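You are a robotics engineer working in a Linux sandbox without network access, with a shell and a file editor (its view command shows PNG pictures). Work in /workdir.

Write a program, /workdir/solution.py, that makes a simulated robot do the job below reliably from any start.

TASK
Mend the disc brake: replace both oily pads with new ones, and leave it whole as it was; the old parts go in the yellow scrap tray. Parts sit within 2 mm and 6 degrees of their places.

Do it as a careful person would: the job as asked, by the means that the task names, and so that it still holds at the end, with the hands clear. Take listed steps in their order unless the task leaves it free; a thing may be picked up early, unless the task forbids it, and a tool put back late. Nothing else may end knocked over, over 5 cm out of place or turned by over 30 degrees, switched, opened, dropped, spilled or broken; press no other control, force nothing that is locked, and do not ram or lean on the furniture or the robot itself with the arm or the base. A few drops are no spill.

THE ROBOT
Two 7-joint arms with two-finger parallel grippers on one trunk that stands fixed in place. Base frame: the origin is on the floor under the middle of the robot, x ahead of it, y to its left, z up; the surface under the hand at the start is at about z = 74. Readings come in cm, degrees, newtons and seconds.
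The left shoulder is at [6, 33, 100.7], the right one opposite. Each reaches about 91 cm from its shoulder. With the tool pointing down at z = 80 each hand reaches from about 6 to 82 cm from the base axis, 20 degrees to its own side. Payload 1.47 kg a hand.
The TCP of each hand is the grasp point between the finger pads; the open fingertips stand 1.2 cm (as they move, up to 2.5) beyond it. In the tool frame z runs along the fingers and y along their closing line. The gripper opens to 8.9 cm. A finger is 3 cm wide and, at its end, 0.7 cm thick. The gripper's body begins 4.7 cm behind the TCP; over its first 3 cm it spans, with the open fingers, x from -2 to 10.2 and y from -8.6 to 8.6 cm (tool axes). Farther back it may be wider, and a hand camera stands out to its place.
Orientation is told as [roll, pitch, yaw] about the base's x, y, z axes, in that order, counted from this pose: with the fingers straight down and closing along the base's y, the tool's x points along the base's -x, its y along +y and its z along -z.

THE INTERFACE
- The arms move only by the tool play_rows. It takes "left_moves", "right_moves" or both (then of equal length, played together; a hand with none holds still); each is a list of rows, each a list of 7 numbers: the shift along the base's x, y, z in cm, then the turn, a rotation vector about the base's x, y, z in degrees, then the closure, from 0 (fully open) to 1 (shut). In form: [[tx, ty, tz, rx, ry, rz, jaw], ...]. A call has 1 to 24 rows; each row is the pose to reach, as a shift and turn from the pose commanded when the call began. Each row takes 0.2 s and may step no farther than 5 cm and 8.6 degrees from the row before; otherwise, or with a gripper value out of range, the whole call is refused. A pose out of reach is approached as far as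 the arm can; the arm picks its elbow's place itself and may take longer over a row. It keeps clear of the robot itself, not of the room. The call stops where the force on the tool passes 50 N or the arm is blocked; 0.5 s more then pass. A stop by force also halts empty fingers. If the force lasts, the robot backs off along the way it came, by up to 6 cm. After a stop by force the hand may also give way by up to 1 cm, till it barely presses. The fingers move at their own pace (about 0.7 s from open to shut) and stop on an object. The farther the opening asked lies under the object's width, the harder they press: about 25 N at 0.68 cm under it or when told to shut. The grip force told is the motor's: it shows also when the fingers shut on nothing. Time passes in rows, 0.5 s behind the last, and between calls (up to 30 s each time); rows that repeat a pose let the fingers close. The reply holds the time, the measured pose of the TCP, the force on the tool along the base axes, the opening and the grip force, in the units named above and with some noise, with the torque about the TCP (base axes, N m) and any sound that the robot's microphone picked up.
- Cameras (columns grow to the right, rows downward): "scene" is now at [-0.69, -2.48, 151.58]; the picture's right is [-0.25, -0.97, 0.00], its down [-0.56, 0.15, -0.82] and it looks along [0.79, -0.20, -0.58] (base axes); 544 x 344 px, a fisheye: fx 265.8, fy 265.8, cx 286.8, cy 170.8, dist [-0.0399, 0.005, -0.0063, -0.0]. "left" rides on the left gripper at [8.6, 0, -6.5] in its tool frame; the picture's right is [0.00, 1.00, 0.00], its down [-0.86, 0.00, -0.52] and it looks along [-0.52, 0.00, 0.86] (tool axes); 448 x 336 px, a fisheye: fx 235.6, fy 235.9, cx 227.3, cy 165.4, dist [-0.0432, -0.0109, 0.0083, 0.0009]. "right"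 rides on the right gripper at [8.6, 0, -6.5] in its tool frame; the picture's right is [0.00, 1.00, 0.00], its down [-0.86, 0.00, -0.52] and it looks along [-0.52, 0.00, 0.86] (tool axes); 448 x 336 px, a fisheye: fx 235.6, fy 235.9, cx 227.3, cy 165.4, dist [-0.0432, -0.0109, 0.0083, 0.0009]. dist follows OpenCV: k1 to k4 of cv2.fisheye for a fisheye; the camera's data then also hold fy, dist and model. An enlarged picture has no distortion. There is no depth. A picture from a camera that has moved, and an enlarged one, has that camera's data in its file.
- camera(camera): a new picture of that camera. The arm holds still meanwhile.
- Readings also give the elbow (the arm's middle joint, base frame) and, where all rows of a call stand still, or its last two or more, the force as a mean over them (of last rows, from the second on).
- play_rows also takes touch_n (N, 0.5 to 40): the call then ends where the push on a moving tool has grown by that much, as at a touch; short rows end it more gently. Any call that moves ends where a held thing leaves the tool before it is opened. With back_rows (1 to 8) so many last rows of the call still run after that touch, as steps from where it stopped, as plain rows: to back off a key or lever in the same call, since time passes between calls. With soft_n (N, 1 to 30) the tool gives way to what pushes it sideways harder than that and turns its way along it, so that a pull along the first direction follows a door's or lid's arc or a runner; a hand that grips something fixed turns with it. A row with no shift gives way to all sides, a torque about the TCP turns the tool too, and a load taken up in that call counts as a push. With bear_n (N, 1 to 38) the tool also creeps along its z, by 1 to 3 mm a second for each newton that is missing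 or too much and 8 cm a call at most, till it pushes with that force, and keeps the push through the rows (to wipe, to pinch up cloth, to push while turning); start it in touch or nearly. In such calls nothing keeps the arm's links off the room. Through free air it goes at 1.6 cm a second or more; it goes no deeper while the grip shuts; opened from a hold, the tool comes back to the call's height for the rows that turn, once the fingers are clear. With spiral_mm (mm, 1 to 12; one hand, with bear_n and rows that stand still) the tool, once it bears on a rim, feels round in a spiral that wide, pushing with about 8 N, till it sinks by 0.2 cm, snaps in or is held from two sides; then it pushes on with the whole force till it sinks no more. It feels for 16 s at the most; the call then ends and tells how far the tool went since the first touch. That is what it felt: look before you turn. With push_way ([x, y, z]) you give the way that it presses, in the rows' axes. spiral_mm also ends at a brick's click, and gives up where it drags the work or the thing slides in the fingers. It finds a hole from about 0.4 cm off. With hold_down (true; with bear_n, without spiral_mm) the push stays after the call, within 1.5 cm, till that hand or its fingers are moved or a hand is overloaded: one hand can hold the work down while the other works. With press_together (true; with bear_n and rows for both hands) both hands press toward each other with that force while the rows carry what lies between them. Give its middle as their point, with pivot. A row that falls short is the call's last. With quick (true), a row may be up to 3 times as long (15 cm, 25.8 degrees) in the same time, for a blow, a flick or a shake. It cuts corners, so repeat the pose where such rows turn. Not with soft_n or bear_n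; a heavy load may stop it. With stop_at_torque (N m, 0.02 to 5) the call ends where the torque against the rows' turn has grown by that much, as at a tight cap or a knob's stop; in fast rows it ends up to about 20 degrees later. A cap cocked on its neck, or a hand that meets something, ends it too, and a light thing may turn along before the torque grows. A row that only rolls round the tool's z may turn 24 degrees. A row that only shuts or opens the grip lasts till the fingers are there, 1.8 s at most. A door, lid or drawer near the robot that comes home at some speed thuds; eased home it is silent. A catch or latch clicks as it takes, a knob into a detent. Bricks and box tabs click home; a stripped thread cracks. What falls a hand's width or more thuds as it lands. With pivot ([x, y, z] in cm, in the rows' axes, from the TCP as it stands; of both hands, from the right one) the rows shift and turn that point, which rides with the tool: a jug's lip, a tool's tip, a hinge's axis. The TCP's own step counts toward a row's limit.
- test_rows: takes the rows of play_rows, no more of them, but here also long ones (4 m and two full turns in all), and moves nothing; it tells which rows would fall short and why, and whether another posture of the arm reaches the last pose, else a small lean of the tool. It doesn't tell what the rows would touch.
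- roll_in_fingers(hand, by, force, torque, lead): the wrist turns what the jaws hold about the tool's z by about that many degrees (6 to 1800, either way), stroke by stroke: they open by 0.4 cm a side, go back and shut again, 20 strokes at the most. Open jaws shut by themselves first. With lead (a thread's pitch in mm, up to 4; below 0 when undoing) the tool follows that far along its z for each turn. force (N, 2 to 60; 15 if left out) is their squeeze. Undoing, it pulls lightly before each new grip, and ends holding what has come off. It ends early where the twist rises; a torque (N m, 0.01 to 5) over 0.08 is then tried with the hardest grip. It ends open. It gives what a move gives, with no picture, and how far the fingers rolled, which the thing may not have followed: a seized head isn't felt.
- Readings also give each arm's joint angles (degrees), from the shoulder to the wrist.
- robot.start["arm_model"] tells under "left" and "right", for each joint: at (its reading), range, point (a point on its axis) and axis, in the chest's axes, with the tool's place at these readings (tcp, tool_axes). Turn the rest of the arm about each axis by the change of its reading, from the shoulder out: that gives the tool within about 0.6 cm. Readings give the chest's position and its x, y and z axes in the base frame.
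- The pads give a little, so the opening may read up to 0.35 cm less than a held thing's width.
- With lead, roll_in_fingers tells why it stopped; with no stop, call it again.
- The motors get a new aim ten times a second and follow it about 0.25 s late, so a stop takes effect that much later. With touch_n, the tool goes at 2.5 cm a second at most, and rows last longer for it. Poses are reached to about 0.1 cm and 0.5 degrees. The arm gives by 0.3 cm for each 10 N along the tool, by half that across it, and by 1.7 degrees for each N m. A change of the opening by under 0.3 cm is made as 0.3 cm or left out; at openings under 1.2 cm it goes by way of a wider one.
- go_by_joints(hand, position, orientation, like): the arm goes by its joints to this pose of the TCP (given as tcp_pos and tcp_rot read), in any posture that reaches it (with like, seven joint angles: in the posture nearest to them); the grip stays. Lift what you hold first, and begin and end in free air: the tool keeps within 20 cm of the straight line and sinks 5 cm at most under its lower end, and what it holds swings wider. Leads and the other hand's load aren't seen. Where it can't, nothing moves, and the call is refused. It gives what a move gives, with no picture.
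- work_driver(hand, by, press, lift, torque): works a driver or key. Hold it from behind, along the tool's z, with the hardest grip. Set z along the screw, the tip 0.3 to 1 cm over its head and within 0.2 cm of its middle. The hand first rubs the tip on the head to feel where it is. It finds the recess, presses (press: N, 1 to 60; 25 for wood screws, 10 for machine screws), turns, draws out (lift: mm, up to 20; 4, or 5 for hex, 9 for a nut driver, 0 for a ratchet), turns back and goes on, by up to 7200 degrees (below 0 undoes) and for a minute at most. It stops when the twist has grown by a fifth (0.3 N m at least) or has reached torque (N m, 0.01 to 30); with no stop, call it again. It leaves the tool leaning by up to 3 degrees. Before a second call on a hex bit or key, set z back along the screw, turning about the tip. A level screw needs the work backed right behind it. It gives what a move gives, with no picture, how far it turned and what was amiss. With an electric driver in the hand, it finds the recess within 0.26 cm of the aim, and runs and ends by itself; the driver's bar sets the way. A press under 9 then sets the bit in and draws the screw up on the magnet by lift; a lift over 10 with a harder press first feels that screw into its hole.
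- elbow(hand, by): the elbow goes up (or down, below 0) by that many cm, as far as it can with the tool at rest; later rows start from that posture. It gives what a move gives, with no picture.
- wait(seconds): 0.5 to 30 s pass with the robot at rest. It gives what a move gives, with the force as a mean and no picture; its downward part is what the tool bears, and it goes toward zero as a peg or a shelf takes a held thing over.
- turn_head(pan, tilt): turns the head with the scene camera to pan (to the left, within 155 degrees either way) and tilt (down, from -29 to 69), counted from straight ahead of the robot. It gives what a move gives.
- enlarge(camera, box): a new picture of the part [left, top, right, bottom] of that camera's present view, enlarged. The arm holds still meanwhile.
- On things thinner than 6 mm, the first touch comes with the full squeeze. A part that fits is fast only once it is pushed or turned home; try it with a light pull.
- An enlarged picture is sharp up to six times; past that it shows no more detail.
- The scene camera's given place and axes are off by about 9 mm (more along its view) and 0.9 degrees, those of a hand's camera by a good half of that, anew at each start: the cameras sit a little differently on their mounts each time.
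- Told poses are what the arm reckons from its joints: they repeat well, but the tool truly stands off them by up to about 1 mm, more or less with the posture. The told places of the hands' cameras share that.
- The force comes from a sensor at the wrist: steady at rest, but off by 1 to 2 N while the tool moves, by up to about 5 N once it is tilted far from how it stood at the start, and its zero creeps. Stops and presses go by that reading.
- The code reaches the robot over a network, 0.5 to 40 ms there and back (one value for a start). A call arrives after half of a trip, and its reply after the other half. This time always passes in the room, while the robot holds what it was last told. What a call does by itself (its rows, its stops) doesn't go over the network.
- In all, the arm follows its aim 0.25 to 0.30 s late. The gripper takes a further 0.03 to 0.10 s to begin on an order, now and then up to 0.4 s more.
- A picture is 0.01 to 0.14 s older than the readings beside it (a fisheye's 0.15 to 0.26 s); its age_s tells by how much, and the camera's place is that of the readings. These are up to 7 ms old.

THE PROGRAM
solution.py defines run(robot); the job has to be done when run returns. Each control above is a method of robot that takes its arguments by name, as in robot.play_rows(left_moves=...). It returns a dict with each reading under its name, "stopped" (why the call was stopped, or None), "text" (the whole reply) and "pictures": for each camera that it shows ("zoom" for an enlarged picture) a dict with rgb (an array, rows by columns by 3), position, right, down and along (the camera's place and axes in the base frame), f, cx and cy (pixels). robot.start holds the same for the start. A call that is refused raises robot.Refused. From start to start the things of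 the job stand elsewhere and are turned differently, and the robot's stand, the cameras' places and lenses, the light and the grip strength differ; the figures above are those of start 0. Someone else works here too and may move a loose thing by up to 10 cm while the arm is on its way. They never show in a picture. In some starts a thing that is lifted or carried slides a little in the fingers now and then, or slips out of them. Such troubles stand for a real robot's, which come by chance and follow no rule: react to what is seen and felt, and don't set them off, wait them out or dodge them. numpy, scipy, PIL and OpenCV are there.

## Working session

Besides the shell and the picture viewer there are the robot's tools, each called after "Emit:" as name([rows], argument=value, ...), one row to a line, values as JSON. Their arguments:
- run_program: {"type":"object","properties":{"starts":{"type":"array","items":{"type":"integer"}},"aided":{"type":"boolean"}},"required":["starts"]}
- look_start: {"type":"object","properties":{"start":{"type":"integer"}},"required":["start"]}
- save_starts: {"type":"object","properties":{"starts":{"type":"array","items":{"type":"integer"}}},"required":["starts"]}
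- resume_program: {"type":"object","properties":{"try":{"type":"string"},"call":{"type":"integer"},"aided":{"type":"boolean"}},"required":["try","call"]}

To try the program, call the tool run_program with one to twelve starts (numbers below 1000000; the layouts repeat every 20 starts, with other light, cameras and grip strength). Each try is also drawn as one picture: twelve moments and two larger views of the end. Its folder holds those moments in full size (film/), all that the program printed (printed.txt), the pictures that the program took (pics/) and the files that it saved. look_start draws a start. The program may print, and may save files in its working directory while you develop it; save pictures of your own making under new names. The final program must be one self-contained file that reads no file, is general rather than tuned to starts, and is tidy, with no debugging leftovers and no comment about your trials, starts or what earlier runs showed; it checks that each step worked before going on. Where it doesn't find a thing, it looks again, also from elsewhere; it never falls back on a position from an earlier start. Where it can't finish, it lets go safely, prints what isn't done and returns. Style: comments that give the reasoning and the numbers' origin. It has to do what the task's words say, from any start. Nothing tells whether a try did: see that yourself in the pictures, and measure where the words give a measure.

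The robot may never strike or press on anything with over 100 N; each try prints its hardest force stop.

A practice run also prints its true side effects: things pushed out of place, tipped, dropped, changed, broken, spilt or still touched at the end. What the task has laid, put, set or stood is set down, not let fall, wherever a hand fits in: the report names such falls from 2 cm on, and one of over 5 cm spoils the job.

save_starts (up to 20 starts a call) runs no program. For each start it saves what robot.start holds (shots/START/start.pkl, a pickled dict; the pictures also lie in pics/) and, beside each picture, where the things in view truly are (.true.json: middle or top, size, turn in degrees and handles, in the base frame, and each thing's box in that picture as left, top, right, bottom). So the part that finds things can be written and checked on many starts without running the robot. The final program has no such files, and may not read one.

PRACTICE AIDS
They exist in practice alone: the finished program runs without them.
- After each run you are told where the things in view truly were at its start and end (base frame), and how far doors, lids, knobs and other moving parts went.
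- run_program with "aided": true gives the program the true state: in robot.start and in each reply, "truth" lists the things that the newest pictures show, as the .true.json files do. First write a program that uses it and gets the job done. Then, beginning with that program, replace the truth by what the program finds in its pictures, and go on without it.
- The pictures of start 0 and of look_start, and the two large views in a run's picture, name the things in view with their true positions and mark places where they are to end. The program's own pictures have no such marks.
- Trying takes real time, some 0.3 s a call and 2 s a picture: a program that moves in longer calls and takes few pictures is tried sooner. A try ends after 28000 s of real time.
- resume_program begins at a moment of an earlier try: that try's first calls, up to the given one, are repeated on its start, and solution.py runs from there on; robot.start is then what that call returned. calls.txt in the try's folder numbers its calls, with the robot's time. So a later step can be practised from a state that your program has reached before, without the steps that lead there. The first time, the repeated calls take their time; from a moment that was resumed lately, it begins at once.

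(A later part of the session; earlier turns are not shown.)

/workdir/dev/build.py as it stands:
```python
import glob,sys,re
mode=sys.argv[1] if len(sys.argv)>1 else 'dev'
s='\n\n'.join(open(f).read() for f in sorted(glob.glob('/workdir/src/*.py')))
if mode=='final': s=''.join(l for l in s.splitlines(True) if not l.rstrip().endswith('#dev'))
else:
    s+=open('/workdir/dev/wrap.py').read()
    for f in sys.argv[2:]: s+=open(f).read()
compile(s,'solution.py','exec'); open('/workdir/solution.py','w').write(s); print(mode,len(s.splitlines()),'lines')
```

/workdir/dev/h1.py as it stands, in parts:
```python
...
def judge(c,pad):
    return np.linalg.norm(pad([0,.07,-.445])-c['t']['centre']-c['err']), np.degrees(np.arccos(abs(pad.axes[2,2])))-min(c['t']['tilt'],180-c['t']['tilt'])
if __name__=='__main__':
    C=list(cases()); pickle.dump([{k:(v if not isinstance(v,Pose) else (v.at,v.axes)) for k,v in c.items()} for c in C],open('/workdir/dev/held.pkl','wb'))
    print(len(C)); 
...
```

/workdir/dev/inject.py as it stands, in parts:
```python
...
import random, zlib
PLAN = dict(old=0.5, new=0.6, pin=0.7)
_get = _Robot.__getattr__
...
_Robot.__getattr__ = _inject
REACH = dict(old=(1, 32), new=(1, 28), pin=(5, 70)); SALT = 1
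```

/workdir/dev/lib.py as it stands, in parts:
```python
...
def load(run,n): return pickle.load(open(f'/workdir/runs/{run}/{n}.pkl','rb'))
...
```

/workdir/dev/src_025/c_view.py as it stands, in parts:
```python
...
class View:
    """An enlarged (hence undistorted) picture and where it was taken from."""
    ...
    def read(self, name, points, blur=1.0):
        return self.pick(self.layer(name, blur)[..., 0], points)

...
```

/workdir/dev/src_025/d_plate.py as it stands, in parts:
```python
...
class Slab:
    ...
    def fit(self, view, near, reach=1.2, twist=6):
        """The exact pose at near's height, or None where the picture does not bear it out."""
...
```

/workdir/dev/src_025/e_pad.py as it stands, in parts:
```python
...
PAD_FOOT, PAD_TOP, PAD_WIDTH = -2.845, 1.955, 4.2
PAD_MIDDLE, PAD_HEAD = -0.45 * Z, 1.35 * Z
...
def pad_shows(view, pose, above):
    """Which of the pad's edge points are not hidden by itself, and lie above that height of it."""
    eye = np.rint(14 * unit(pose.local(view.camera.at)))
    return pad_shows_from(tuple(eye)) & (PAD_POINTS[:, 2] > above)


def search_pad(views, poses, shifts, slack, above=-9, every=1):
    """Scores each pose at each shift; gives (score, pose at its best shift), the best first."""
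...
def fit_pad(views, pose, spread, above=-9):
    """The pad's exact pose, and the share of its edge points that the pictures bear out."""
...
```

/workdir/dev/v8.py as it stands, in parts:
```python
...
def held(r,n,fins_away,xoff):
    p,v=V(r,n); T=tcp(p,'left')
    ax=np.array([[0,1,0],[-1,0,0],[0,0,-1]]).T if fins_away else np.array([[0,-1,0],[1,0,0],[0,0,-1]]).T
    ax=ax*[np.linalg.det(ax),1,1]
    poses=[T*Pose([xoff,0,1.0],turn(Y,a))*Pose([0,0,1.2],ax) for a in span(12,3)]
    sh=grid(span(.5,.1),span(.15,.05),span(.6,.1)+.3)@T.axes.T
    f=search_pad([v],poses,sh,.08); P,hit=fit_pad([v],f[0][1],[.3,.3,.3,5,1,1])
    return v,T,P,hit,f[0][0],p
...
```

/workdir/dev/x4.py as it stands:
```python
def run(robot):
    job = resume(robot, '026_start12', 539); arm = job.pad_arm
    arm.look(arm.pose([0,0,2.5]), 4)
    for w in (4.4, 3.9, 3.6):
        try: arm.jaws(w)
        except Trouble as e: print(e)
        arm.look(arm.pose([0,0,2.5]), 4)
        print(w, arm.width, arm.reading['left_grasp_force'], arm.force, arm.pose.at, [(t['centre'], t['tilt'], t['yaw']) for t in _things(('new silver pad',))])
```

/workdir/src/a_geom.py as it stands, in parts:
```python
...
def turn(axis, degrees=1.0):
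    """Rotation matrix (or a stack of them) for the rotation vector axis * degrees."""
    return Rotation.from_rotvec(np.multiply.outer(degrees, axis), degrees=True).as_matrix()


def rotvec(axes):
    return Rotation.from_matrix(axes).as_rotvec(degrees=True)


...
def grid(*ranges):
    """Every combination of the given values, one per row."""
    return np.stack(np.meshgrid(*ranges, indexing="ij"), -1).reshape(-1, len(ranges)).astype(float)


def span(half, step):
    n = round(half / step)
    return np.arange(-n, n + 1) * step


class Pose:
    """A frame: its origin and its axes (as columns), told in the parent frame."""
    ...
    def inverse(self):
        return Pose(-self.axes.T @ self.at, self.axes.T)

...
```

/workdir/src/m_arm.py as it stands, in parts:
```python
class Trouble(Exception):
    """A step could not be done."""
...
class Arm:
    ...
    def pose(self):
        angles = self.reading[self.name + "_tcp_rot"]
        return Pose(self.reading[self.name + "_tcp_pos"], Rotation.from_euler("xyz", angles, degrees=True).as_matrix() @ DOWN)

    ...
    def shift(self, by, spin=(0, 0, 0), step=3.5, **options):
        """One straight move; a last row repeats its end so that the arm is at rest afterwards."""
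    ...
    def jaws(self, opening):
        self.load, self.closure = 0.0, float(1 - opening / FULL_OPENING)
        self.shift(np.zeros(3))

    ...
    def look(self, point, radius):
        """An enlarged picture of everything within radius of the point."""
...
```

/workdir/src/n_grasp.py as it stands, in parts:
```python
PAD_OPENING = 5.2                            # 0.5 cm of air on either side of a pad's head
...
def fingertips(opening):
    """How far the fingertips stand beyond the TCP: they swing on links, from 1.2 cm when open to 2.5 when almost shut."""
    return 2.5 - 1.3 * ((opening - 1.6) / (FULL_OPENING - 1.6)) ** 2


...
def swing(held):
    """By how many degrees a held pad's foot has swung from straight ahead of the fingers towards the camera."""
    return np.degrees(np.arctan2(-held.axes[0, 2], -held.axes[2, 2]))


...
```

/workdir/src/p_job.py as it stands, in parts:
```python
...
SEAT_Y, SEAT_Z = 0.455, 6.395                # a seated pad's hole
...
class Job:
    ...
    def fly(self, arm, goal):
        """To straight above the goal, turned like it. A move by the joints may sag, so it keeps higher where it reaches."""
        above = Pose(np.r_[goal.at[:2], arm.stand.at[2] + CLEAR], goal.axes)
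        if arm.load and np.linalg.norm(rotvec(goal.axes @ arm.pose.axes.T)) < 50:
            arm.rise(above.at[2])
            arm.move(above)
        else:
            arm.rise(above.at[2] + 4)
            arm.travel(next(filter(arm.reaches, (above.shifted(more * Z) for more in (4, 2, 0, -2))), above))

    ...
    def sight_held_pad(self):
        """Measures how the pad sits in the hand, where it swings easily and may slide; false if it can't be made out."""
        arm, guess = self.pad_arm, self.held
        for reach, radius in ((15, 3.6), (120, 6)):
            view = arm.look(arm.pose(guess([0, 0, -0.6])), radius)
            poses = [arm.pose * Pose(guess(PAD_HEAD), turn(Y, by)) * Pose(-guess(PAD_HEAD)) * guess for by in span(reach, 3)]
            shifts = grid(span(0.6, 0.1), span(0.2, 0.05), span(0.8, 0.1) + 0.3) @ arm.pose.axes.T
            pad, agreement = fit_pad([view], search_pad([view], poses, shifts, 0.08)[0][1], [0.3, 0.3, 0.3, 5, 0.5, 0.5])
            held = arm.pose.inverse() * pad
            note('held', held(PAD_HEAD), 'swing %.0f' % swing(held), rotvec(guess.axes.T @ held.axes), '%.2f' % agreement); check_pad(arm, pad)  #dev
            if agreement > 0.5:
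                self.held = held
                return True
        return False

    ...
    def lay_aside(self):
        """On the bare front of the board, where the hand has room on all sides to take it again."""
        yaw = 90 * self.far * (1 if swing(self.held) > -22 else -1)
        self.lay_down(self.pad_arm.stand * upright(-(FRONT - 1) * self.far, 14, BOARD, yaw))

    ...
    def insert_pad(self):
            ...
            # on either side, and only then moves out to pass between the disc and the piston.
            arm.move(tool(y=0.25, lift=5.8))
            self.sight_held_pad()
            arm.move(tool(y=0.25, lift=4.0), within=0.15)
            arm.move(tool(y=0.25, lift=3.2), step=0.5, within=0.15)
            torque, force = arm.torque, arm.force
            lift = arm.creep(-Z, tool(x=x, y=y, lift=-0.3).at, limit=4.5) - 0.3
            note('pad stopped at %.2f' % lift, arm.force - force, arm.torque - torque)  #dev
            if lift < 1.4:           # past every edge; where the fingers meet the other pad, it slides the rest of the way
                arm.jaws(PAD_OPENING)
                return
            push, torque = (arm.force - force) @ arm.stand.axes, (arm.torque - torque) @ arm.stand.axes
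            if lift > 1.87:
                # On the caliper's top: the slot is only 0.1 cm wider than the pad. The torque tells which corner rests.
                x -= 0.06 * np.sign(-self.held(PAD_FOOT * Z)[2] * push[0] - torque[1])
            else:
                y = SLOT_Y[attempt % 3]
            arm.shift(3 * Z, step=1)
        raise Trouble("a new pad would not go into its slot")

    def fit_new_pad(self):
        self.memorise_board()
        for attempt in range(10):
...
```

```bash
cd /workdir; cat > dev/h2.py <<'E'
exec(open('/workdir/dev/h1.py').read().split("if __name__")[0])
C=pickle.load(open('/workdir/dev/held.pkl','rb'))
for c in C: c['guess']=Pose(*c['guess']); c['T']=Pose(*c['T'])
sel=[('029_start2',n) for n in (323,328,335,336,340,383,430,431,434)]+[('025_start3',153),('026_start12',315),('026_start12',316),('026_start12',400),('029_start1',262),('029_start1',263)]
for c in C:
    if (c['run'],c['n']) not in sel: continue
    v=View(c['p'],c['p']['mount']); g=c['guess']; T=c['T']
    reach=120 if c['second'] else 30
    poses=[T*Pose(g(PAD_HEAD),turn(Y,by))*Pose(-g(PAD_HEAD))*g for by in span(reach,3)]
    shifts=grid(span(0.9,0.1),span(0.2,0.05),span(1.1,0.1))@T.axes.T
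    F=search_pad([v],poses,shifts,0.08)
    print(c['run'],c['n'],'guess %.0f'%swing(g), 'truth tilt',c['t']['tilt'])
    done=[]
    for s,P in F:
        sw=swing(T.inverse()*P)
        if any(abs(sw-d)<8 for d in done): continue
        done.append(sw)
        Q,ag=fit_pad([v],P,[0.3,0.3,0.3,5,0.5,0.5]); n=pad_shows(v,Q,-9).sum()
        print('    sw %4.0f score %.2f -> sw %4.0f ag %.2f n %d  err %.2f tilt %.0f'%(sw,s,swing(T.inverse()*Q),ag,n,*judge(c,Q)), (T.inverse()*Q)(PAD_HEAD))
        if len(done)>4: break
E
python3 dev/h2.py
```

```text
025_start3 153 guess -53 truth tilt 69
    sw  -53 score 0.59 -> sw  -54 ag 0.82 n 217  err 0.09 tilt 0 [0.172 0.034 1.828]
    sw  -44 score 0.52 -> sw  -46 ag 0.63 n 105  err 0.31 tilt -7 [0.163 0.035 1.931]
    sw  -62 score 0.46 -> sw  -63 ag 0.38 n 219  err 1.22 tilt 9 [-0.801  0.207  2.704]
    sw  -32 score 0.45 -> sw  -32 ag 0.41 n 197  err 1.80 tilt -21 [-0.911  0.021  3.167]
    sw  -71 score 0.40 -> sw  -71 ag 0.41 n 218  err 0.76 tilt 17 [0.119 0.032 1.636]
026_start12 315 guess 95 truth tilt 134
    sw   92 score 0.27 -> sw   91 ag 0.18 n 211  err 1.71 tilt 43 [-3.289  0.229  1.492]
    sw   77 score 0.27 -> sw   75 ag 0.19 n 211  err 1.89 tilt 29 [-4.002  0.032  1.307]
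    sw  101 score 0.26 -> sw  100 ag 0.18 n 209  err 1.36 tilt 34 [-3.822  0.161  2.75 ]
    sw   68 score 0.23 -> sw   69 ag 0.20 n 211  err 1.73 tilt 23 [-3.946  0.016  1.354]
    sw  110 score 0.22 -> sw  110 ag 0.32 n 207  err 0.73 tilt 24 [-1.891  0.018  3.3  ]
026_start12 316 guess 95 truth tilt 134
    sw -160 score 0.26 -> sw -152 ag 0.28 n 176  err 4.93 tilt -18 [-3.52  -0.158  1.121]
    sw -172 score 0.25 -> sw -163 ag 0.30 n 159  err 5.04 tilt -29 [-4.044 -0.13   1.346]
    sw   86 score 0.22 -> sw   85 ag 0.29 n 211  err 1.68 tilt 39 [-4.083 -0.015  2.004]
    sw   77 score 0.21 -> sw   72 ag 0.30 n 211  err 1.90 tilt 26 [-4.176 -0.013  1.432]
    sw  128 score 0.21 -> sw  127 ag 0.26 n 196  err 0.56 tilt 7 [-2.284  0.128  3.568]
026_start12 400 guess 160 truth tilt 96
    sw  169 score 0.38 -> sw -172 ag 0.42 n 209  err 1.57 tilt 0 [0.956 1.688 1.153]
    sw  160 score 0.37 -> sw  169 ag 0.43 n 213  err 0.64 tilt 0 [-0.63   1.685  2.733]
    sw   64 score 0.34 -> sw   78 ag 0.41 n 209  err 1.17 tilt 3 [0.688 1.677 1.481]
    sw  151 score 0.33 -> sw  153 ag 0.37 n 214  err 1.42 tilt 2 [0.573 1.657 1.025]
    sw -155 score 0.33 -> sw   16 ag 0.39 n 192  err 1.28 tilt 4 [0.321 1.365 3.275]
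029_start1 262 guess 106 truth tilt 105
    sw  103 score 0.56 -> sw  104 ag 0.48 n 180  err 1.00 tilt 1 [-3.811  0.143  2.39 ]
    sw  115 score 0.45 -> sw  115 ag 0.35 n 173  err 1.36 tilt -10 [-3.781  0.245  3.126]
    sw   91 score 0.43 -> sw   92 ag 0.30 n 181  err 0.51 tilt 13 [-3.603  0.006  1.467]
    sw  127 score 0.40 -> sw  126 ag 0.36 n 121  err 1.09 tilt -22 [-1.718 -0.082  2.527]
    sw   76 score 0.29 -> sw   76 ag 0.31 n 177  err 0.79 tilt 1 [-3.774  0.113  0.588]
029_start1 263 guess 106 truth tilt 105
    sw  106 score 0.40 -> sw  104 ag 0.62 n 180  err 0.30 tilt 0 [-3.317  0.099  1.998]
    sw -140 score 0.39 -> sw -133 ag 0.35 n 238  err 3.08 tilt -27 [-3.075 -0.143  2.228]
    sw -170 score 0.36 -> sw -163 ag 0.47 n 199  err 2.97 tilt -57 [-3.795 -0.003  2.828]
    sw -179 score 0.35 -> sw -171 ag 0.37 n 211  err 2.45 tilt -66 [-3.437 -0.181  2.552]
    sw   13 score 0.34 -> sw   21 ag 0.45 n 169  err 3.44 tilt -54 [-3.722 -0.2    2.653]
029_start2 323 guess -61 truth tilt 64
    sw  -64 score 0.56 -> sw  -65 ag 0.80 n 215  err 0.21 tilt 1 [0.099 0.084 1.113]
    sw  -55 score 0.53 -> sw  -56 ag 0.41 n 209  err 0.52 tilt -8 [0.127 0.079 1.195]
    sw  -73 score 0.42 -> sw  -72 ag 0.46 n 226  err 0.18 tilt 8 [-0.04   0.101  1.124]
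    sw  -46 score 0.41 -> sw  -46 ag 0.51 n 179  err 0.92 tilt -18 [0.121 0.087 1.318]
    sw  -37 score 0.39 -> sw  -38 ag 0.46 n 197  err 1.52 tilt -26 [-0.524 -0.003  1.955]
029_start2 328 guess -65 truth tilt 14
    sw  -65 score 0.58 -> sw  -65 ag 0.76 n 215  err 0.21 tilt 1 [ 0.074 -0.153  1.055]
    sw  -53 score 0.55 -> sw  -56 ag 0.62 n 207  err 0.18 tilt -8 [ 0.106 -0.152  1.143]
    sw  -77 score 0.45 -> sw  -77 ag 0.36 n 212  err 1.14 tilt 13 [-0.752  0.287  1.537]
    sw  -86 score 0.42 -> sw  -86 ag 0.46 n 221  err 1.27 tilt 23 [0.104 0.3   0.751]
    sw  -44 score 0.41 -> sw  -44 ag 0.31 n 183  err 1.13 tilt -9 [-0.691  0.026  1.759]
029_start2 335 guess 0 truth tilt 23
    sw  -21 score 0.59 -> sw  -23 ag 0.71 n 220  err 0.05 tilt 1 [ 1.246 -0.136  0.453]
    sw  -12 score 0.41 -> sw  -12 ag 0.47 n 230  err 0.35 tilt -10 [ 1.216 -0.126  0.581]
    sw  -30 score 0.39 -> sw  -31 ag 0.41 n 209  err 0.33 tilt 9 [ 1.226 -0.141  0.385]
    sw   -3 score 0.39 -> sw   -3 ag 0.29 n 231  err 0.93 tilt -19 [ 0.393 -0.141  1.269]
    sw   30 score 0.37 -> sw   28 ag 0.35 n 237  err 1.63 tilt 4 [-0.723 -0.102  2.179]
029_start2 336 guess 0 truth tilt 23
    sw  -21 score 0.45 -> sw  -23 ag 0.90 n 220  err 0.04 tilt 1 [ 1.248 -0.132  0.461]
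    sw  -51 score 0.44 -> sw  -50 ag 0.59 n 179  err 1.43 tilt 28 [ 0.559 -0.211  0.65 ]
    sw   36 score 0.37 -> sw   35 ag 0.56 n 237  err 1.05 tilt 11 [-0.024 -0.114  1.691]
    sw  -12 score 0.34 -> sw  -13 ag 0.49 n 229  err 1.27 tilt -9 [ 0.136 -0.085  1.382]
    sw  -39 score 0.31 -> sw  -39 ag 0.58 n 197  err 0.65 tilt 16 [ 1.213 -0.121  0.295]
029_start2 340 guess -50 truth tilt 13
    sw  -23 score 0.63 -> sw  -23 ag 0.67 n 220  err 0.15 tilt -1 [ 1.204 -0.132  0.421]
    sw  -53 score 0.56 -> sw  -54 ag 0.54 n 105  err 1.38 tilt 5 [ 1.058 -0.129  0.127]
    sw  -41 score 0.45 -> sw  -41 ag 0.42 n 197  err 0.83 tilt -7 [ 1.138 -0.135  0.259]
    sw  -32 score 0.43 -> sw  -31 ag 0.46 n 220  err 0.45 tilt -9 [ 1.16  -0.132  0.342]
    sw  -62 score 0.42 -> sw  -61 ag 0.40 n 217  err 2.78 tilt 13 [-0.6    0.25   1.437]
029_start2 383 guess -72 truth tilt 71
    sw  -54 score 0.51 -> sw  -55 ag 0.50 n 105  err 0.67 tilt -17 [0.003 0.107 0.944]
    sw  -72 score 0.50 -> sw  -72 ag 0.81 n 208  err 0.23 tilt 1 [-0.096  0.106  0.88 ]
    sw  -63 score 0.42 -> sw  -62 ag 0.43 n 183  err 0.39 tilt -9 [-0.049  0.109  0.91 ]
    sw  -99 score 0.40 -> sw  -98 ag 0.41 n 230  err 1.11 tilt 11 [-0.289  0.101  0.677]
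    sw  -81 score 0.39 -> sw  -80 ag 0.34 n 227  err 0.68 tilt 8 [-0.834  0.058  1.418]
029_start2 430 guess -85 truth tilt 28
    sw  -55 score 0.61 -> sw  -53 ag 0.63 n 105  err 0.43 tilt 9 [-0.313 -0.182  1.593]
    sw  -64 score 0.37 -> sw  -61 ag 0.37 n 183  err 0.80 tilt 18 [-0.419 -0.179  1.543]
    sw  -73 score 0.33 -> sw  -70 ag 0.31 n 208  err 1.15 tilt 27 [-0.475 -0.174  1.475]
    sw  -82 score 0.32 -> sw  -82 ag 0.25 n 227  err 1.59 tilt 39 [-0.572 -0.178  1.412]
    sw  -94 score 0.30 -> sw  -89 ag 0.24 n 228  err 1.84 tilt 46 [-0.596 -0.176  1.354]
029_start2 431 guess -85 truth tilt 28
    sw  -55 score 0.43 -> sw  -52 ag 0.84 n 105  err 0.39 tilt 9 [-0.245 -0.192  1.57 ]
    sw  -43 score 0.36 -> sw  -44 ag 0.86 n 215  err 0.07 tilt 0 [-0.179 -0.184  1.624]
    sw   11 score 0.30 -> sw   10 ag 0.35 n 196  err 2.08 tilt -2 [ 0.126 -0.208  2.09 ]
    sw -142 score 0.28 -> sw -155 ag 0.26 n 193  err 3.27 tilt 13 [-0.682 -0.171  1.277]
    sw   35 score 0.27 -> sw   32 ag 0.40 n 170  err 3.51 tilt 20 [1.151 0.079 1.319]
029_start2 434 guess -48 truth tilt 11
    sw  -42 score 0.58 -> sw  -43 ag 0.76 n 215  err 0.12 tilt -0 [-0.211 -0.134  1.628]
    sw  -51 score 0.57 -> sw  -50 ag 0.57 n 105  err 0.37 tilt 6 [-0.231 -0.131  1.559]
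    sw  -60 score 0.44 -> sw  -60 ag 0.51 n 183  err 0.79 tilt 17 [-0.378 -0.139  1.542]
    sw  -69 score 0.37 -> sw  -69 ag 0.35 n 203  err 1.30 tilt 25 [-0.955  0.032  2.092]
    sw  -33 score 0.37 -> sw  -35 ag 0.34 n 215  err 1.12 tilt -8 [-1.008 -0.24   2.339]
```

```bash
cd /workdir; cat > dev/h3.py <<'E'
exec(open('/workdir/dev/h1.py').read().split("if __name__")[0])
C=pickle.load(open('/workdir/dev/held.pkl','rb'))
for c in C: c['guess']=Pose(*c['guess']); c['T']=Pose(*c['T'])
R=[]
for c in C:
    v=View(c['p'],c['p']['mount']); g=c['guess']; T=c['T']
    def go(reach,shifts,k):
        t=time.process_time()
        poses=[T*Pose(g(PAD_HEAD),turn(Y,by))*Pose(-g(PAD_HEAD))*g for by in span(reach,3)]
        F=search_pad([v],poses,shifts@T.axes.T,0.08)
        Q,ag=max((fit_pad([v],P,[0.3,0.3,0.3,5,0.5,0.5]) for _,P in F[:k]),key=lambda f:f[1])
        return (*judge(c,Q),ag,time.process_time()-t)
    a=go(120 if c['second'] else 15,grid(span(0.6,0.1),span(0.2,0.05),span(0.8,0.1)+.3),1)
    b=go(120 if c['second'] else 27,grid(span(0.9,0.1),span(0.2,0.05),span(1.1,0.1)),9)
    R.append(a+b)
    if max(a[0],b[0])>0.3 or max(abs(a[1]),abs(b[1]))>3: print(c['run'],c['n'],c['t']['name'][:3],'guess %.0f'%swing(g),np.round(a,2),np.round(b,2),flush=True)
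R=np.array(R); print(np.median(abs(R),0))
E
time python3 dev/h3.py
```

```text
024_start0 165 oil guess 95 [0.25 0.95 0.59 0.36] [  1.14 -29.11   0.66   1.37]
024_start12 128 oil guess 135 [ 0.33 -5.42  0.46  0.31] [ 0.19 -0.62  0.61  1.05]
024_start12 130 oil guess 135 [ 0.58 -5.66  0.4   0.35] [ 0.51 -0.07  0.63  1.03]
024_start3 123 oil guess 53 [0.06 3.05 0.89 0.33] [0.06 2.51 0.92 1.09]
025_start12 242 new guess 0 [  3.16 -72.25   0.3    0.34] [  3.35 -79.27   0.32   1.31]
025_start12 252 new guess 0 [  3.51 -79.14   0.25   0.44] [  3.3  -83.38   0.36   1.31]
025_start3 153 oil guess -53 [  0.43 -10.36   0.73   0.33] [0.09 0.27 0.82 1.2 ]
026_start0 512 new guess 54 [ 0.2  -0.33  0.54  0.31] [0.32 0.42 0.58 0.94]
026_start0 517 new guess 61 [0.3  1.33 0.61 0.32] [0.3  1.39 0.62 1.04]
026_start12 315 new guess 95 [ 1.55 42.8   0.21  0.35] [ 1.65 39.2   0.25  1.03]
026_start12 316 new guess 95 [ 1.56 41.44  0.28  1.23] [  4.94 -23.08   0.38   2.58]
026_start12 399 new guess 160 [0.79 2.08 0.4  0.34] [1.15 0.9  0.4  1.04]
029_start1 262 new guess 106 [0.39 1.64 0.49 0.37] [ 0.45 -1.12  0.55  0.86]
029_start1 263 new guess 106 [0.3  0.15 0.62 1.07] [0.3  0.15 0.62 2.33]
029_start1 268 new guess 104 [0.45 0.22 0.61 0.27] [0.45 0.22 0.61 0.85]
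029_start12 242 new guess -1 [0.1  3.62 0.7  0.44] [0.06 0.15 0.89 1.12]
029_start12 260 new guess -1 [0.05 3.48 0.7  0.34] [0.04 0.18 0.88 1.1 ]
029_start2 328 new guess -65 [  0.49 -12.72   0.67   0.29] [0.21 0.85 0.76 0.98]
029_start2 335 new guess 0 [ 0.65 -7.36  0.39  0.33] [0.05 0.57 0.71 1.11]
029_start2 336 new guess 0 [ 1.48 27.93  0.63  1.24] [0.04 0.56 0.9  2.62]
029_start2 340 new guess -50 [1.23 1.81 0.55 0.29] [ 0.15 -0.54  0.67  1.  ]
029_start2 430 new guess -85 [ 1.16 27.18  0.31  0.35] [ 0.66 14.22  0.46  1.19]
029_start2 431 new guess -85 [0.22 4.48 0.63 1.4 ] [0.07 0.16 0.86 2.62]
[0.104 0.426 0.735 0.343 0.104 0.433 0.76  1.103]
real	3m42.055s
user	3m39.828s
sys	0m2.323s
```

```bash
cd /workdir; grep -H "pad stopped" runs/0[12]*/log.txt | sed 's/log.txt: */ /; s/runs.//' | awk '$7>0.3' | cut -c1-120; grep -h "pad stopped" runs/0[12]*/log.txt | wc -l
```

```text
026_start0/ 546 725.0 pad stopped at 0.43 [-2.2  0.3  7.3] [6. 5. 0.]
029_start1/ 493 609.3 pad stopped at 2.10 [-2.9 -0.2  5.8] [ 5.  8. -3.]
029_start12/ 235 248.5 pad stopped at 2.16 [-1.2  1.4  5.1] [ 2. 11. -1.]
029_start12/ 253 265.3 pad stopped at 1.83 [-2.7  1.6  6.4] [13.  9.  2.]
029_start12/ 271 281.9 pad stopped at 1.95 [-3.2  0.7  6.9] [7. 5. 2.]
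029_start12/ 354 359.1 pad stopped at 2.06 [-2.5  0.9  5.4] [ 3.  2. -2.]
029_start2/ 457 544.0 pad stopped at 1.56 [-1.5  1.7  6.1] [13.  2. -4.]
029_start2/ 476 561.3 pad stopped at 1.53 [-1.5  2.1  5.9] [ 9. 15. -3.]
029_start2/ 496 579.6 pad stopped at 1.44 [-1.9  0.5  7. ] [-2. 10. -1.]
029_start2/ 517 598.8 pad stopped at 1.13 [-2.3  2.6  6.7] [10. 10. -1.]
029_start7/ 232 244.5 pad stopped at 2.01 [-2.1  1.9  5.1] [ 7. -1.  0.]
35
```

```bash
cd /workdir; grep -h "pad stopped" runs/0[12]*/log.txt | awk '{print $6}' | sort -n | tr '\n' ' '; echo; grep -n "" runs/029_start7/log.txt | sed -n '/first new pad/,/second new pad/p' | cut -c1-160 | head -70;  grep -n "" runs/029_start1/log.txt | awk '$2>=478 && $2<=512' | cut -c1-160
```

```text
-0.05 -0.05 -0.03 -0.03 -0.02 -0.02 -0.02 -0.02 -0.02 -0.02 -0.01 -0.01 -0.00 0.02 0.02 0.03 0.03 0.03 0.03 0.04 0.05 0.06 0.07 0.08 0.43 1.13 1.44 1.53 1.56 1.83 1.95 2.01 2.06 2.10 2.16 
66:184 200.0 == fit the first new pad
67:190 205.5 brake stand score 1.00 [1. 1. 1. 1.]
68:190 205.5    stand err left [ 0.04 -0.11 -0.04] yaw -0.9 (-91) [45.6, 1.8, 78.8]
69:201 215.4 brake stand score 1.00 [1. 1. 1. 1.]
70:201 215.4    stand err left [ 0.12 -0.09 -0.07] yaw -0.9 (-91) [45.6, 1.8, 78.8]
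71:210 223.3 spots [[1.2, 12.0, 0.0], [-0.2, 17.0, 0.0]]
72:212 224.7 standing [0.63, 0.51, 0.49, 0.47, 0.58, 0.37, 0.51, 0.46]
73:212 224.7 new pad [-0.26 11.13  1.78] 0.84
74:212 224.7    pad err [ 0.13 -0.12 -0.09] rel [ 0.01 -0.03 -0.01] new silver pad 1 90.0
75:215 229.0 grip left 4.17 [-0.2 -0.2  0.4]
76:217 230.5 held [-0.11 -0.14  0.72] swing -0 [-0.32 -0.3   0.17] 0.71
77:217 230.5    pad err [ 0.06 -0.12 -0.04] rel [-0.06 -0.03  0.03] new silver pad 1 90.0
78:220 233.6 brake stand score 1.00 [1. 1. 1. 1.]
79:220 233.6    stand err left [ 0.11 -0.16 -0.02] yaw -0.9 (-91) [45.6, 1.8, 78.8]
80:221 233.6 held [-0.14 -0.11  0.71] swing -0 [-0.07 -0.1   0.15] 0.80
81:221 233.6    pad err [ 0.15 -0.13 -0.06] rel [ 0.04  0.04 -0.04] new silver pad 0 90.0
82:223 235.3 held [-0.13 -0.11  0.71] swing -0 [ 0.07 -0.19  0.16] 0.78
83:223 235.3    pad err [ 0.06 -0.08 -0.01] rel [-0.05  0.08  0.01] new silver pad 0 89.0
84:225 237.8       creep 3.45 [0.04 0.18 0.  ] [0. 0. 0.]
85:226 238.8       creep 3.27 [0.04 0.06 0.  ] [ 0.   0.4 -0.2]
86:227 239.8       creep 3.05 [0.02 0.05 0.  ] [ 0.1  0.1 -0.2]
87:228 240.7       creep 2.84 [-0.09  0.09  0.  ] [-0.1  0.2  0.1]
88:229 241.7       creep 2.71 [0.02 0.04 0.  ] [ 0.1  2.  -0.3]
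89:230 242.6       creep 2.52 [ 0.02 -0.05  0.  ] [0.4 1.2 0.3]
90:231 243.6       creep 2.47 [-0.04 -0.04  0.  ] [-0.4  1.5  2.9]
91:232 244.5       creep 2.31 [ 0.03 -0.06  0.  ] [-2.1  1.9  5.1]
92:232 244.5 pad stopped at 2.01 [-2.1  1.9  5.1] [ 7. -1.  0.]
93:236 248.2 brake stand score 1.00 [1. 1. 1. 1.]
94:236 248.2    stand err left [ 0.09 -0.12 -0.01] yaw -0.9 (-91) [45.6, 1.8, 78.8]
95:237 248.2 held [-0.1  -0.13  0.68] swing -1 [-0.87  0.33 -0.15] 0.82
96:237 248.2    pad err [ 0.16 -0.05 -0.08] rel [ 0.07  0.06 -0.06] new silver pad 1 89.0
97:239 249.8 held [-0.11 -0.15  0.68] swing -1 [-0.04 -0.18  0.25] 0.79
98:239 249.8    pad err [ 0.15 -0.1  -0.02] rel [ 0.06  0.01 -0.  ] new silver pad 0 89.0
99:241 252.4       creep 3.42 [-0.02  0.13  0.  ] [0. 0. 0.]
100:242 253.3       creep 3.22 [0.   0.04 0.  ] [0.1 0.1 0.2]
101:243 254.3       creep 2.99 [0.01 0.01 0.  ] [ 0.2  0.1 -0.1]
102:244 255.2       creep 2.89 [0.01 0.04 0.  ] [-0.1 -0.1  0.1]
103:245 256.2       creep 2.67 [0.01 0.03 0.  ] [-0.1  0.1  0.1]
104:246 257.1       creep 2.44 [-0.02  0.04  0.  ] [-0.1  0.1  0. ]
105:247 258.1       creep 2.27 [0.01 0.02 0.  ] [0.7 0.1 0.2]
106:248 259.1       creep 2.04 [0.04 0.02 0.  ] [ 0.7 -0.2  0.1]
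107:249 260.0       creep 1.87 [-0.01 -0.01  0.  ] [2.3 1.1 1.1]
108:250 261.0       creep 1.67 [-0.06 -0.04  0.  ] [0.8 0.4 0.6]
109:251 261.9       creep 1.43 [-0.03 -0.01  0.  ] [0.7 0.3 0.2]
110:252 262.9       creep 1.21 [-0.03 -0.01  0.  ] [0.1 0.1 0. ]
111:253 263.8       creep 1.09 [-0.03 -0.03  0.  ] [ 0.3  0.  -0.1]
112:254 264.8       creep 0.84 [-0.02  0.02  0.  ] [ 0.2 -0.4 -0.1]
113:255 265.7       creep 0.70 [-0.01  0.01  0.  ] [ 0.  -0.2  0.3]
114:256 266.7       creep 0.45 [-0.01  0.02  0.  ] [ 0.  -0.2 -0.1]
115:257 267.6       creep 0.28 [-0.01  0.01  0.  ] [ 0.  -0.1  1.1]
116:258 268.6       creep 0.28 [ 0. -0.  0.] [-0.7  0.7  4.2]
117:259 269.6       creep 0.27 [ 0.03 -0.02  0.  ] [-1.9  1.5  7.8]
118:259 269.6 pad stopped at -0.03 [-1.9  1.5  7.8] [11. 20. -2.]
119:266 276.9 brake stand score 1.00 [1. 1. 1. 1.]
120:266 276.9    stand err left [ 0.12 -0.2   0.05] yaw -0.9 (-91) [45.6, 1.8, 78.8]
121:267 276.9 seat -1 red 0.03 [ 0.06 -0.1   0.07] [-1.66 -0.33 -0.22] 0.69
122:267 276.9 seat 1 red 1.43 [-0.05 -0.19  0.18] [ 2.62  0.85 -0.03] 0.25
123:267 276.9 == fit the second new pad
166:385 478.6 loose fits [0.72, 0.72, 0.72, 0.71, 0.71, 0.7, 0.72]
167:385 478.6 >> loose new [-7.32 14.38 -1.02] foot [ 1.    0.06 -0.08] fins -1.0 0.72
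168:385 478.6    pad err [-0.07  0.09 -0.44] rel [-0.05  0.07 -0.34] new silver pad 85 3.0
169:385 478.6 >> plan head worth 0.50 swing -86 at [-0.   -0.    1.73] z [-0.  0. -1.] x [-1.   -0.04  0.  ]
170:390 503.5       creep 1.43 [0.03 0.06 0.  ] [0. 0. 0.]
171:391 504.4       creep 1.24 [ 0.01 -0.06  0.  ] [-0.1  0.1  0.1]
172:392 505.4       creep 1.03 [-0.    0.06  0.  ] [-0.1 -0.1  0.4]
173:393 506.4       creep 0.80 [ 0.01 -0.04  0.  ] [0.1 0.1 0.1]
174:394 507.4       creep 0.71 [ 0.01 -0.01  0.  ] [ 0.   0.  -0.1]
175:395 508.4       creep 0.68 [ 0.03 -0.01  0.  ] [-2.  -1.   4.6]
176:396 509.4 >> lowered to 0.08 [-1.2  0.3  2.9]
177:398 511.8 grip left 4.21 [-1.1  1.   7.1]
```

```bash
cd /workdir; python3 - <<'E'
p='src/p_job.py'; s=open(p).read()
old=s[s.index("        for reach, radius in ((15, 3.6), (120, 6)):"):s.index("            held = arm.pose.inverse() * pad\n")]
new='''        for reach, radius in ((27, 3.6), (120, 6)):
            view = arm.look(arm.pose(guess([0, 0, -0.6])), radius)
            poses = [arm.pose * Pose(guess(PAD_HEAD), turn(Y, by)) * Pose(-guess(PAD_HEAD)) * guess for by in span(reach, 3)]
            shifts = grid(span(0.9, 0.1), span(0.2, 0.05), span(1.1, 0.1)) @ arm.pose.axes.T
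            # Seen edge-on a pad shows few edges, and those fit nearly anything: so several swings are
            # followed up, and of two that fit alike the one nearer to the last known is believed.
            fits = [fit_pad([view], rough, [0.3, 0.3, 0.3, 5, 0.5, 0.5]) for _, rough in search_pad([view], poses, shifts, 0.08)[:9]]
            pad, agreement = max(fits, key=lambda fit: fit[1] - 0.003 * angle_between(fit[0], arm.pose * guess))
'''
s=s.replace(old,new)
old=s[s.index("            if lift < 1.4:           # past every edge"):s.index("            push, torque = (arm.force - force)")]
new='''            # A pad that was picked up loose may sit so that the fingertips come down on the other pad's head.
            other = self.held([0, -2 * SEAT_Y, PAD_TOP])
            on_other = self.occupied and abs(other[0]) < 1.6 and abs(fingertips(arm.width) - other[2] - lift) < 0.3
            if lift < (1.8 if on_other else 1.4):        # it is in the slot, and slides down any rest of the way
                arm.jaws(PAD_OPENING)
                return
'''
s=s.replace(old,new)
s=s.replace('''            arm.shift(3 * Z, step=1)
        raise Trouble("a new pad would not go into its slot")''','''            arm.shift(3 * Z, step=1)
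            if on_other:
                self.lay_aside()
                return
        raise Trouble("a new pad would not go into its slot")''')
s=s.replace("np.linalg.norm(rotvec(goal.axes @ arm.pose.axes.T)) < 50","angle_between(goal, arm.pose) < 50")
open(p,'w').write(s)
p='src/a_geom.py'; s=open(p).read()
s+='''

def angle_between(pose, other):
    return np.linalg.norm(rotvec(pose.axes @ other.axes.T))
'''
open(p,'w').write(s)
E
sed -i 's/PLAN = dict(old=0.5, new=0.6, pin=0.7)/PLAN = dict(old=0.9, new=0.6, pin=0.2)/; s/SALT = 1/SALT = 2/' dev/inject.py; python3 dev/build.py dev dev/inject.py
```

```text
dev 1608 lines
```

Emit:
run_program(starts=[4,6,8,9,13,10], aided=true)

```text
start 4: the program ran to its end; ended at 505 s after 431 calls; force stops 0; side effects: oily pad right was dropped, not set down; oily pad left was dropped, not set down; picture: runs/030_start4/film.png
truly, at the start (base frame, cm): new silver pad middle [50.5, 29.0, 77.3], turned -90.0 degrees; new silver pad middle [50.5, 23.0, 77.3], turned 90.0 degrees; pad pin middle [50.5, 11.6, 82.3], turned 0.0 degrees; oily pad middle [50.5, 12.5, 81.9], turned -90.0 degrees; oily pad middle [50.5, 11.5, 81.9], turned 90.0 degrees; scrap tray top [49.5, -4.5, 75.3], turned -90.0 degrees; yellow scrap tray middle [49.5, -4.5, 75.9], turned -90.0 degrees; brake caliper middle [50.5, 12.0, 78.8], turned -90.0 degrees; brake board middle [48.5, 12.0, 75.1], turned -90.0 degrees
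truly, at the end (base frame, cm): new silver pad middle [50.6, 12.3, 81.9], turned -90.0 degrees; new silver pad middle [50.6, 11.3, 81.9], turned 90.0 degrees; pad pin middle [50.6, 11.5, 82.3], turned 0.0 degrees; oily pad middle [48.4, -4.1, 75.8], turned -84.0 degrees; oily pad middle [48.5, -2.0, 75.7], turned -90.0 degrees; scrap tray top [49.6, -4.5, 75.3], turned -90.0 degrees; brake caliper middle [50.6, 11.8, 78.8], turned -90.0 degrees; brake board middle [48.6, 12.0, 75.1], turned -90.0 degrees; yellow scrap tray middle [49.6, -4.5, 75.9], turned -90.0 degrees; brake leaflet middle [74.5, 10.2, 87.3], turned -99.0 degrees

start 6: the program ran to its end; ended at 497 s after 329 calls; force stops 0; side effects: brake pin is still touched; picture: runs/030_start6/film.png
truly, at the start (base frame, cm): new silver pad middle [45.5, 19.0, 77.3], turned -90.0 degrees; new silver pad middle [45.5, 13.0, 77.3], turned 90.0 degrees; pad pin middle [45.5, 1.6, 82.3], turned 0.0 degrees; oily pad middle [45.5, 2.5, 81.9], turned -90.0 degrees; oily pad middle [45.5, 1.5, 81.9], turned 90.0 degrees; scrap tray top [44.5, -14.5, 75.3], turned -90.0 degrees; yellow scrap tray middle [44.5, -14.5, 75.9], turned -90.0 degrees; brake caliper middle [45.5, 2.0, 78.8], turned -90.0 degrees; brake board middle [43.5, 2.0, 75.1], turned -90.0 degrees; brake leaflet middle [67.8, 8.9, 87.3], turned -84.0 degrees; green lead middle [58.6, -41.0, 74.3]
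truly, at the end (base frame, cm): new silver pad middle [45.6, 19.0, 77.3], turned -90.0 degrees; new silver pad middle [45.5, 13.0, 77.3], turned 90.0 degrees; pad pin middle [36.8, -22.5, 90.2], turned 0.0 degrees; oily pad middle [45.6, 2.2, 81.9], turned -91.0 degrees; oily pad middle [54.6, -14.3, 75.2], turned 168.0 degrees; scrap tray top [44.5, -14.5, 75.3], turned -90.0 degrees; yellow scrap tray middle [44.5, -14.5, 75.9], turned -90.0 degrees; brake caliper middle [45.6, 1.7, 78.8], turned -91.0 degrees; brake board middle [43.5, 2.0, 75.1], turned -90.0 degrees; brake leaflet middle [67.8, 8.9, 87.3], turned -84.0 degrees; green lead middle [58.6, -41.0, 74.3]; green plug middle [70.2, -38.0, 74.6], turned -90.0 degrees; green plug middle [70.2, -44.0, 74.6], turned -90.0 degrees; red lead middle [58.6, -53.4, 74.3]; red plug middle [70.2, -50.4, 74.6], turned -90.0 degrees
Stopped because the loose oily pad could not be gripped. Not done: scrap the old pads; fit the first new pad; fit the second new pad; put the pin back; press the pin home.

start 8: the program ran to its end; ended at 602 s after 475 calls; force stops 0; side effects: oily pad right was dropped, not set down; picture: runs/030_start8/film.png
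truly, at the start (base frame, cm): new silver pad middle [45.5, 24.0, 77.3], turned -90.0 degrees; new silver pad middle [45.5, 18.0, 77.3], turned 90.0 degrees; pad pin middle [45.5, 6.7, 82.3], turned 0.0 degrees; oily pad middle [45.5, 7.5, 81.9], turned -90.0 degrees; oily pad middle [45.5, 6.5, 81.9], turned 90.0 degrees; scrap tray top [44.5, -9.5, 75.3], turned -90.0 degrees; yellow scrap tray middle [44.5, -9.5, 75.9], turned -90.0 degrees; brake caliper middle [45.5, 7.0, 78.8], turned -90.0 degrees; brake leaflet middle [67.1, 14.3, 87.3], turned -91.0 degrees; brake board middle [43.5, 7.0, 75.1], turned -90.0 degrees; green lead middle [58.7, -36.0, 74.3]; green plug middle [70.2, -33.0, 74.6], turned -90.0 degrees
truly, at the end (base frame, cm): new silver pad middle [37.1, 21.1, 75.2], turned 0.0 degrees; new silver pad middle [44.9, 6.5, 82.4], turned 90.0 degrees; pad pin middle [37.3, -4.1, 75.4], turned -5.0 degrees; oily pad middle [44.2, -12.2, 75.6], turned -95.0 degrees; oily pad middle [43.9, -7.2, 76.2], turned -95.0 degrees; scrap tray top [44.1, -9.6, 75.3], turned -89.0 degrees; yellow scrap tray middle [44.1, -9.6, 75.9], turned -89.0 degrees; brake caliper middle [45.7, 7.0, 78.8], turned -90.0 degrees; brake board middle [43.6, 7.0, 75.1], turned -90.0 degrees; brake leaflet middle [67.1, 14.3, 87.3], turned -91.0 degrees; green lead middle [58.7, -36.0, 74.3]
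Stopped because a new pad would not go into its slot. Not done: fit the first new pad; fit the second new pad; put the pin back; press the pin home.

start 9: the program ran to its end; ended at 669 s after 560 calls; force stops 0; side effects: oily pad right was dropped, not set down; picture: runs/030_start9/film.png
truly, at the start (base frame, cm): new silver pad middle [45.5, 14.0, 77.3], turned -90.0 degrees; new silver pad middle [45.5, 8.0, 77.3], turned 90.0 degrees; pad pin middle [45.5, -3.3, 82.3], turned 0.0 degrees; oily pad middle [45.5, -2.5, 81.9], turned -90.0 degrees; oily pad middle [45.5, -3.5, 81.9], turned 90.0 degrees; scrap tray top [44.5, -19.5, 75.3], turned -90.0 degrees; yellow scrap tray middle [44.5, -19.5, 75.9], turned -90.0 degrees; brake caliper middle [45.5, -3.0, 78.8], turned -90.0 degrees; brake board middle [43.5, -3.0, 75.1], turned -90.0 degrees; brake leaflet middle [67.2, -0.6, 87.3], turned -92.0 degrees; green lead middle [58.7, -46.0, 74.3]
truly, at the end (base frame, cm): new silver pad middle [45.7, -3.8, 81.9], turned 90.0 degrees; new silver pad middle [45.7, -2.8, 81.9], turned -90.0 degrees; pad pin middle [45.7, -3.7, 82.3], turned 0.0 degrees; oily pad middle [44.7, -22.2, 75.8], turned -90.0 degrees; oily pad middle [44.7, -19.8, 75.6], turned 90.0 degrees; scrap tray top [44.6, -19.5, 75.3], turned -90.0 degrees; brake caliper middle [45.7, -3.3, 78.8], turned -90.0 degrees; brake board middle [43.6, -3.0, 75.1], turned -90.0 degrees; brake leaflet middle [67.2, -0.6, 87.3], turned -92.0 degrees; yellow scrap tray middle [44.6, -19.5, 75.9], turned -90.0 degrees

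start 13: the program ran to its end; ended at 202 s after 161 calls; force stops 0; side effects: oily pad right was dropped, not set down; picture: runs/030_start13/film.png
truly, at the start (base frame, cm): new silver pad middle [55.5, 19.0, 77.3], turned -90.0 degrees; new silver pad middle [55.5, 13.0, 77.3], turned 90.0 degrees; oily pad middle [55.5, 2.5, 81.9], turned -90.0 degrees; oily pad middle [55.5, 1.5, 81.9], turned 90.0 degrees; scrap tray top [54.5, -14.5, 75.3], turned -90.0 degrees; brake caliper middle [55.5, 2.0, 78.8], turned -90.0 degrees; brake board middle [53.5, 2.0, 75.1], turned -90.0 degrees; yellow scrap tray middle [54.5, -14.5, 75.9], turned -90.0 degrees
truly, at the end (base frame, cm): new silver pad middle [55.5, 18.9, 77.3], turned -90.0 degrees; new silver pad middle [55.5, 13.0, 77.3], turned 90.0 degrees; pad pin middle [47.2, -9.3, 75.4], turned 0.0 degrees; oily pad middle [55.6, 2.4, 81.9], turned -90.0 degrees; oily pad middle [65.9, -14.1, 74.8], turned -165.0 degrees; scrap tray top [54.5, -14.5, 75.3], turned -90.0 degrees; yellow scrap tray middle [54.5, -14.5, 75.9], turned -90.0 degrees; brake leaflet middle [80.5, 5.0, 87.3], turned -99.0 degrees; brake caliper middle [55.6, 1.9, 78.8], turned -90.0 degrees; brake board middle [53.5, 2.0, 75.1], turned -90.0 degrees; green plug middle [80.2, -38.0, 74.6], turned -90.0 degrees; green lead middle [68.6, -41.0, 74.3]
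Stopped because no grasp is open to the part that lies at [ 65.5 -13.7  74.7]. Not done: scrap the old pads; fit the first new pad; fit the second new pad; put the pin back; press the pin home.

start 10: the program ran to its end; ended at 636 s after 509 calls; force stops 0; side effects: none; picture: runs/030_start10/film.png
truly, at the start (base frame, cm): new silver pad middle [45.5, 19.0, 77.3], turned -90.0 degrees; new silver pad middle [45.5, 13.0, 77.3], turned 90.0 degrees; pad pin middle [45.5, 1.7, 82.3], turned 0.0 degrees; oily pad middle [45.5, 2.5, 81.9], turned -90.0 degrees; oily pad middle [45.5, 1.5, 81.9], turned 90.0 degrees; scrap tray top [44.5, -14.5, 75.3], turned -90.0 degrees; yellow scrap tray middle [44.5, -14.5, 75.9], turned -90.0 degrees; brake caliper middle [45.5, 2.0, 78.8], turned -90.0 degrees; brake board middle [43.5, 2.0, 75.1], turned -90.0 degrees; brake leaflet middle [67.1, 4.1, 87.3], turned -90.0 degrees
truly, at the end (base frame, cm): new silver pad middle [45.5, 1.1, 81.9], turned 88.0 degrees; new silver pad middle [37.1, 12.9, 77.3], turned 87.0 degrees; pad pin middle [36.7, -9.1, 75.4], turned -1.0 degrees; oily pad middle [44.4, -17.2, 75.9], turned -91.0 degrees; oily pad middle [44.7, -14.6, 75.6], turned 89.0 degrees; scrap tray top [44.6, -14.6, 75.3], turned -90.0 degrees; brake caliper middle [45.6, 1.7, 78.8], turned -92.0 degrees; brake board middle [43.5, 2.0, 75.1], turned -90.0 degrees; yellow scrap tray middle [44.6, -14.6, 75.9], turned -90.0 degrees; brake leaflet middle [67.1, 4.1, 87.3], turned -90.0 degrees; green lead middle [58.7, -41.0, 74.3]
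Stopped because no new pad is to be seen. Not done: fit the second new pad; put the pin back; press the pin home.
```

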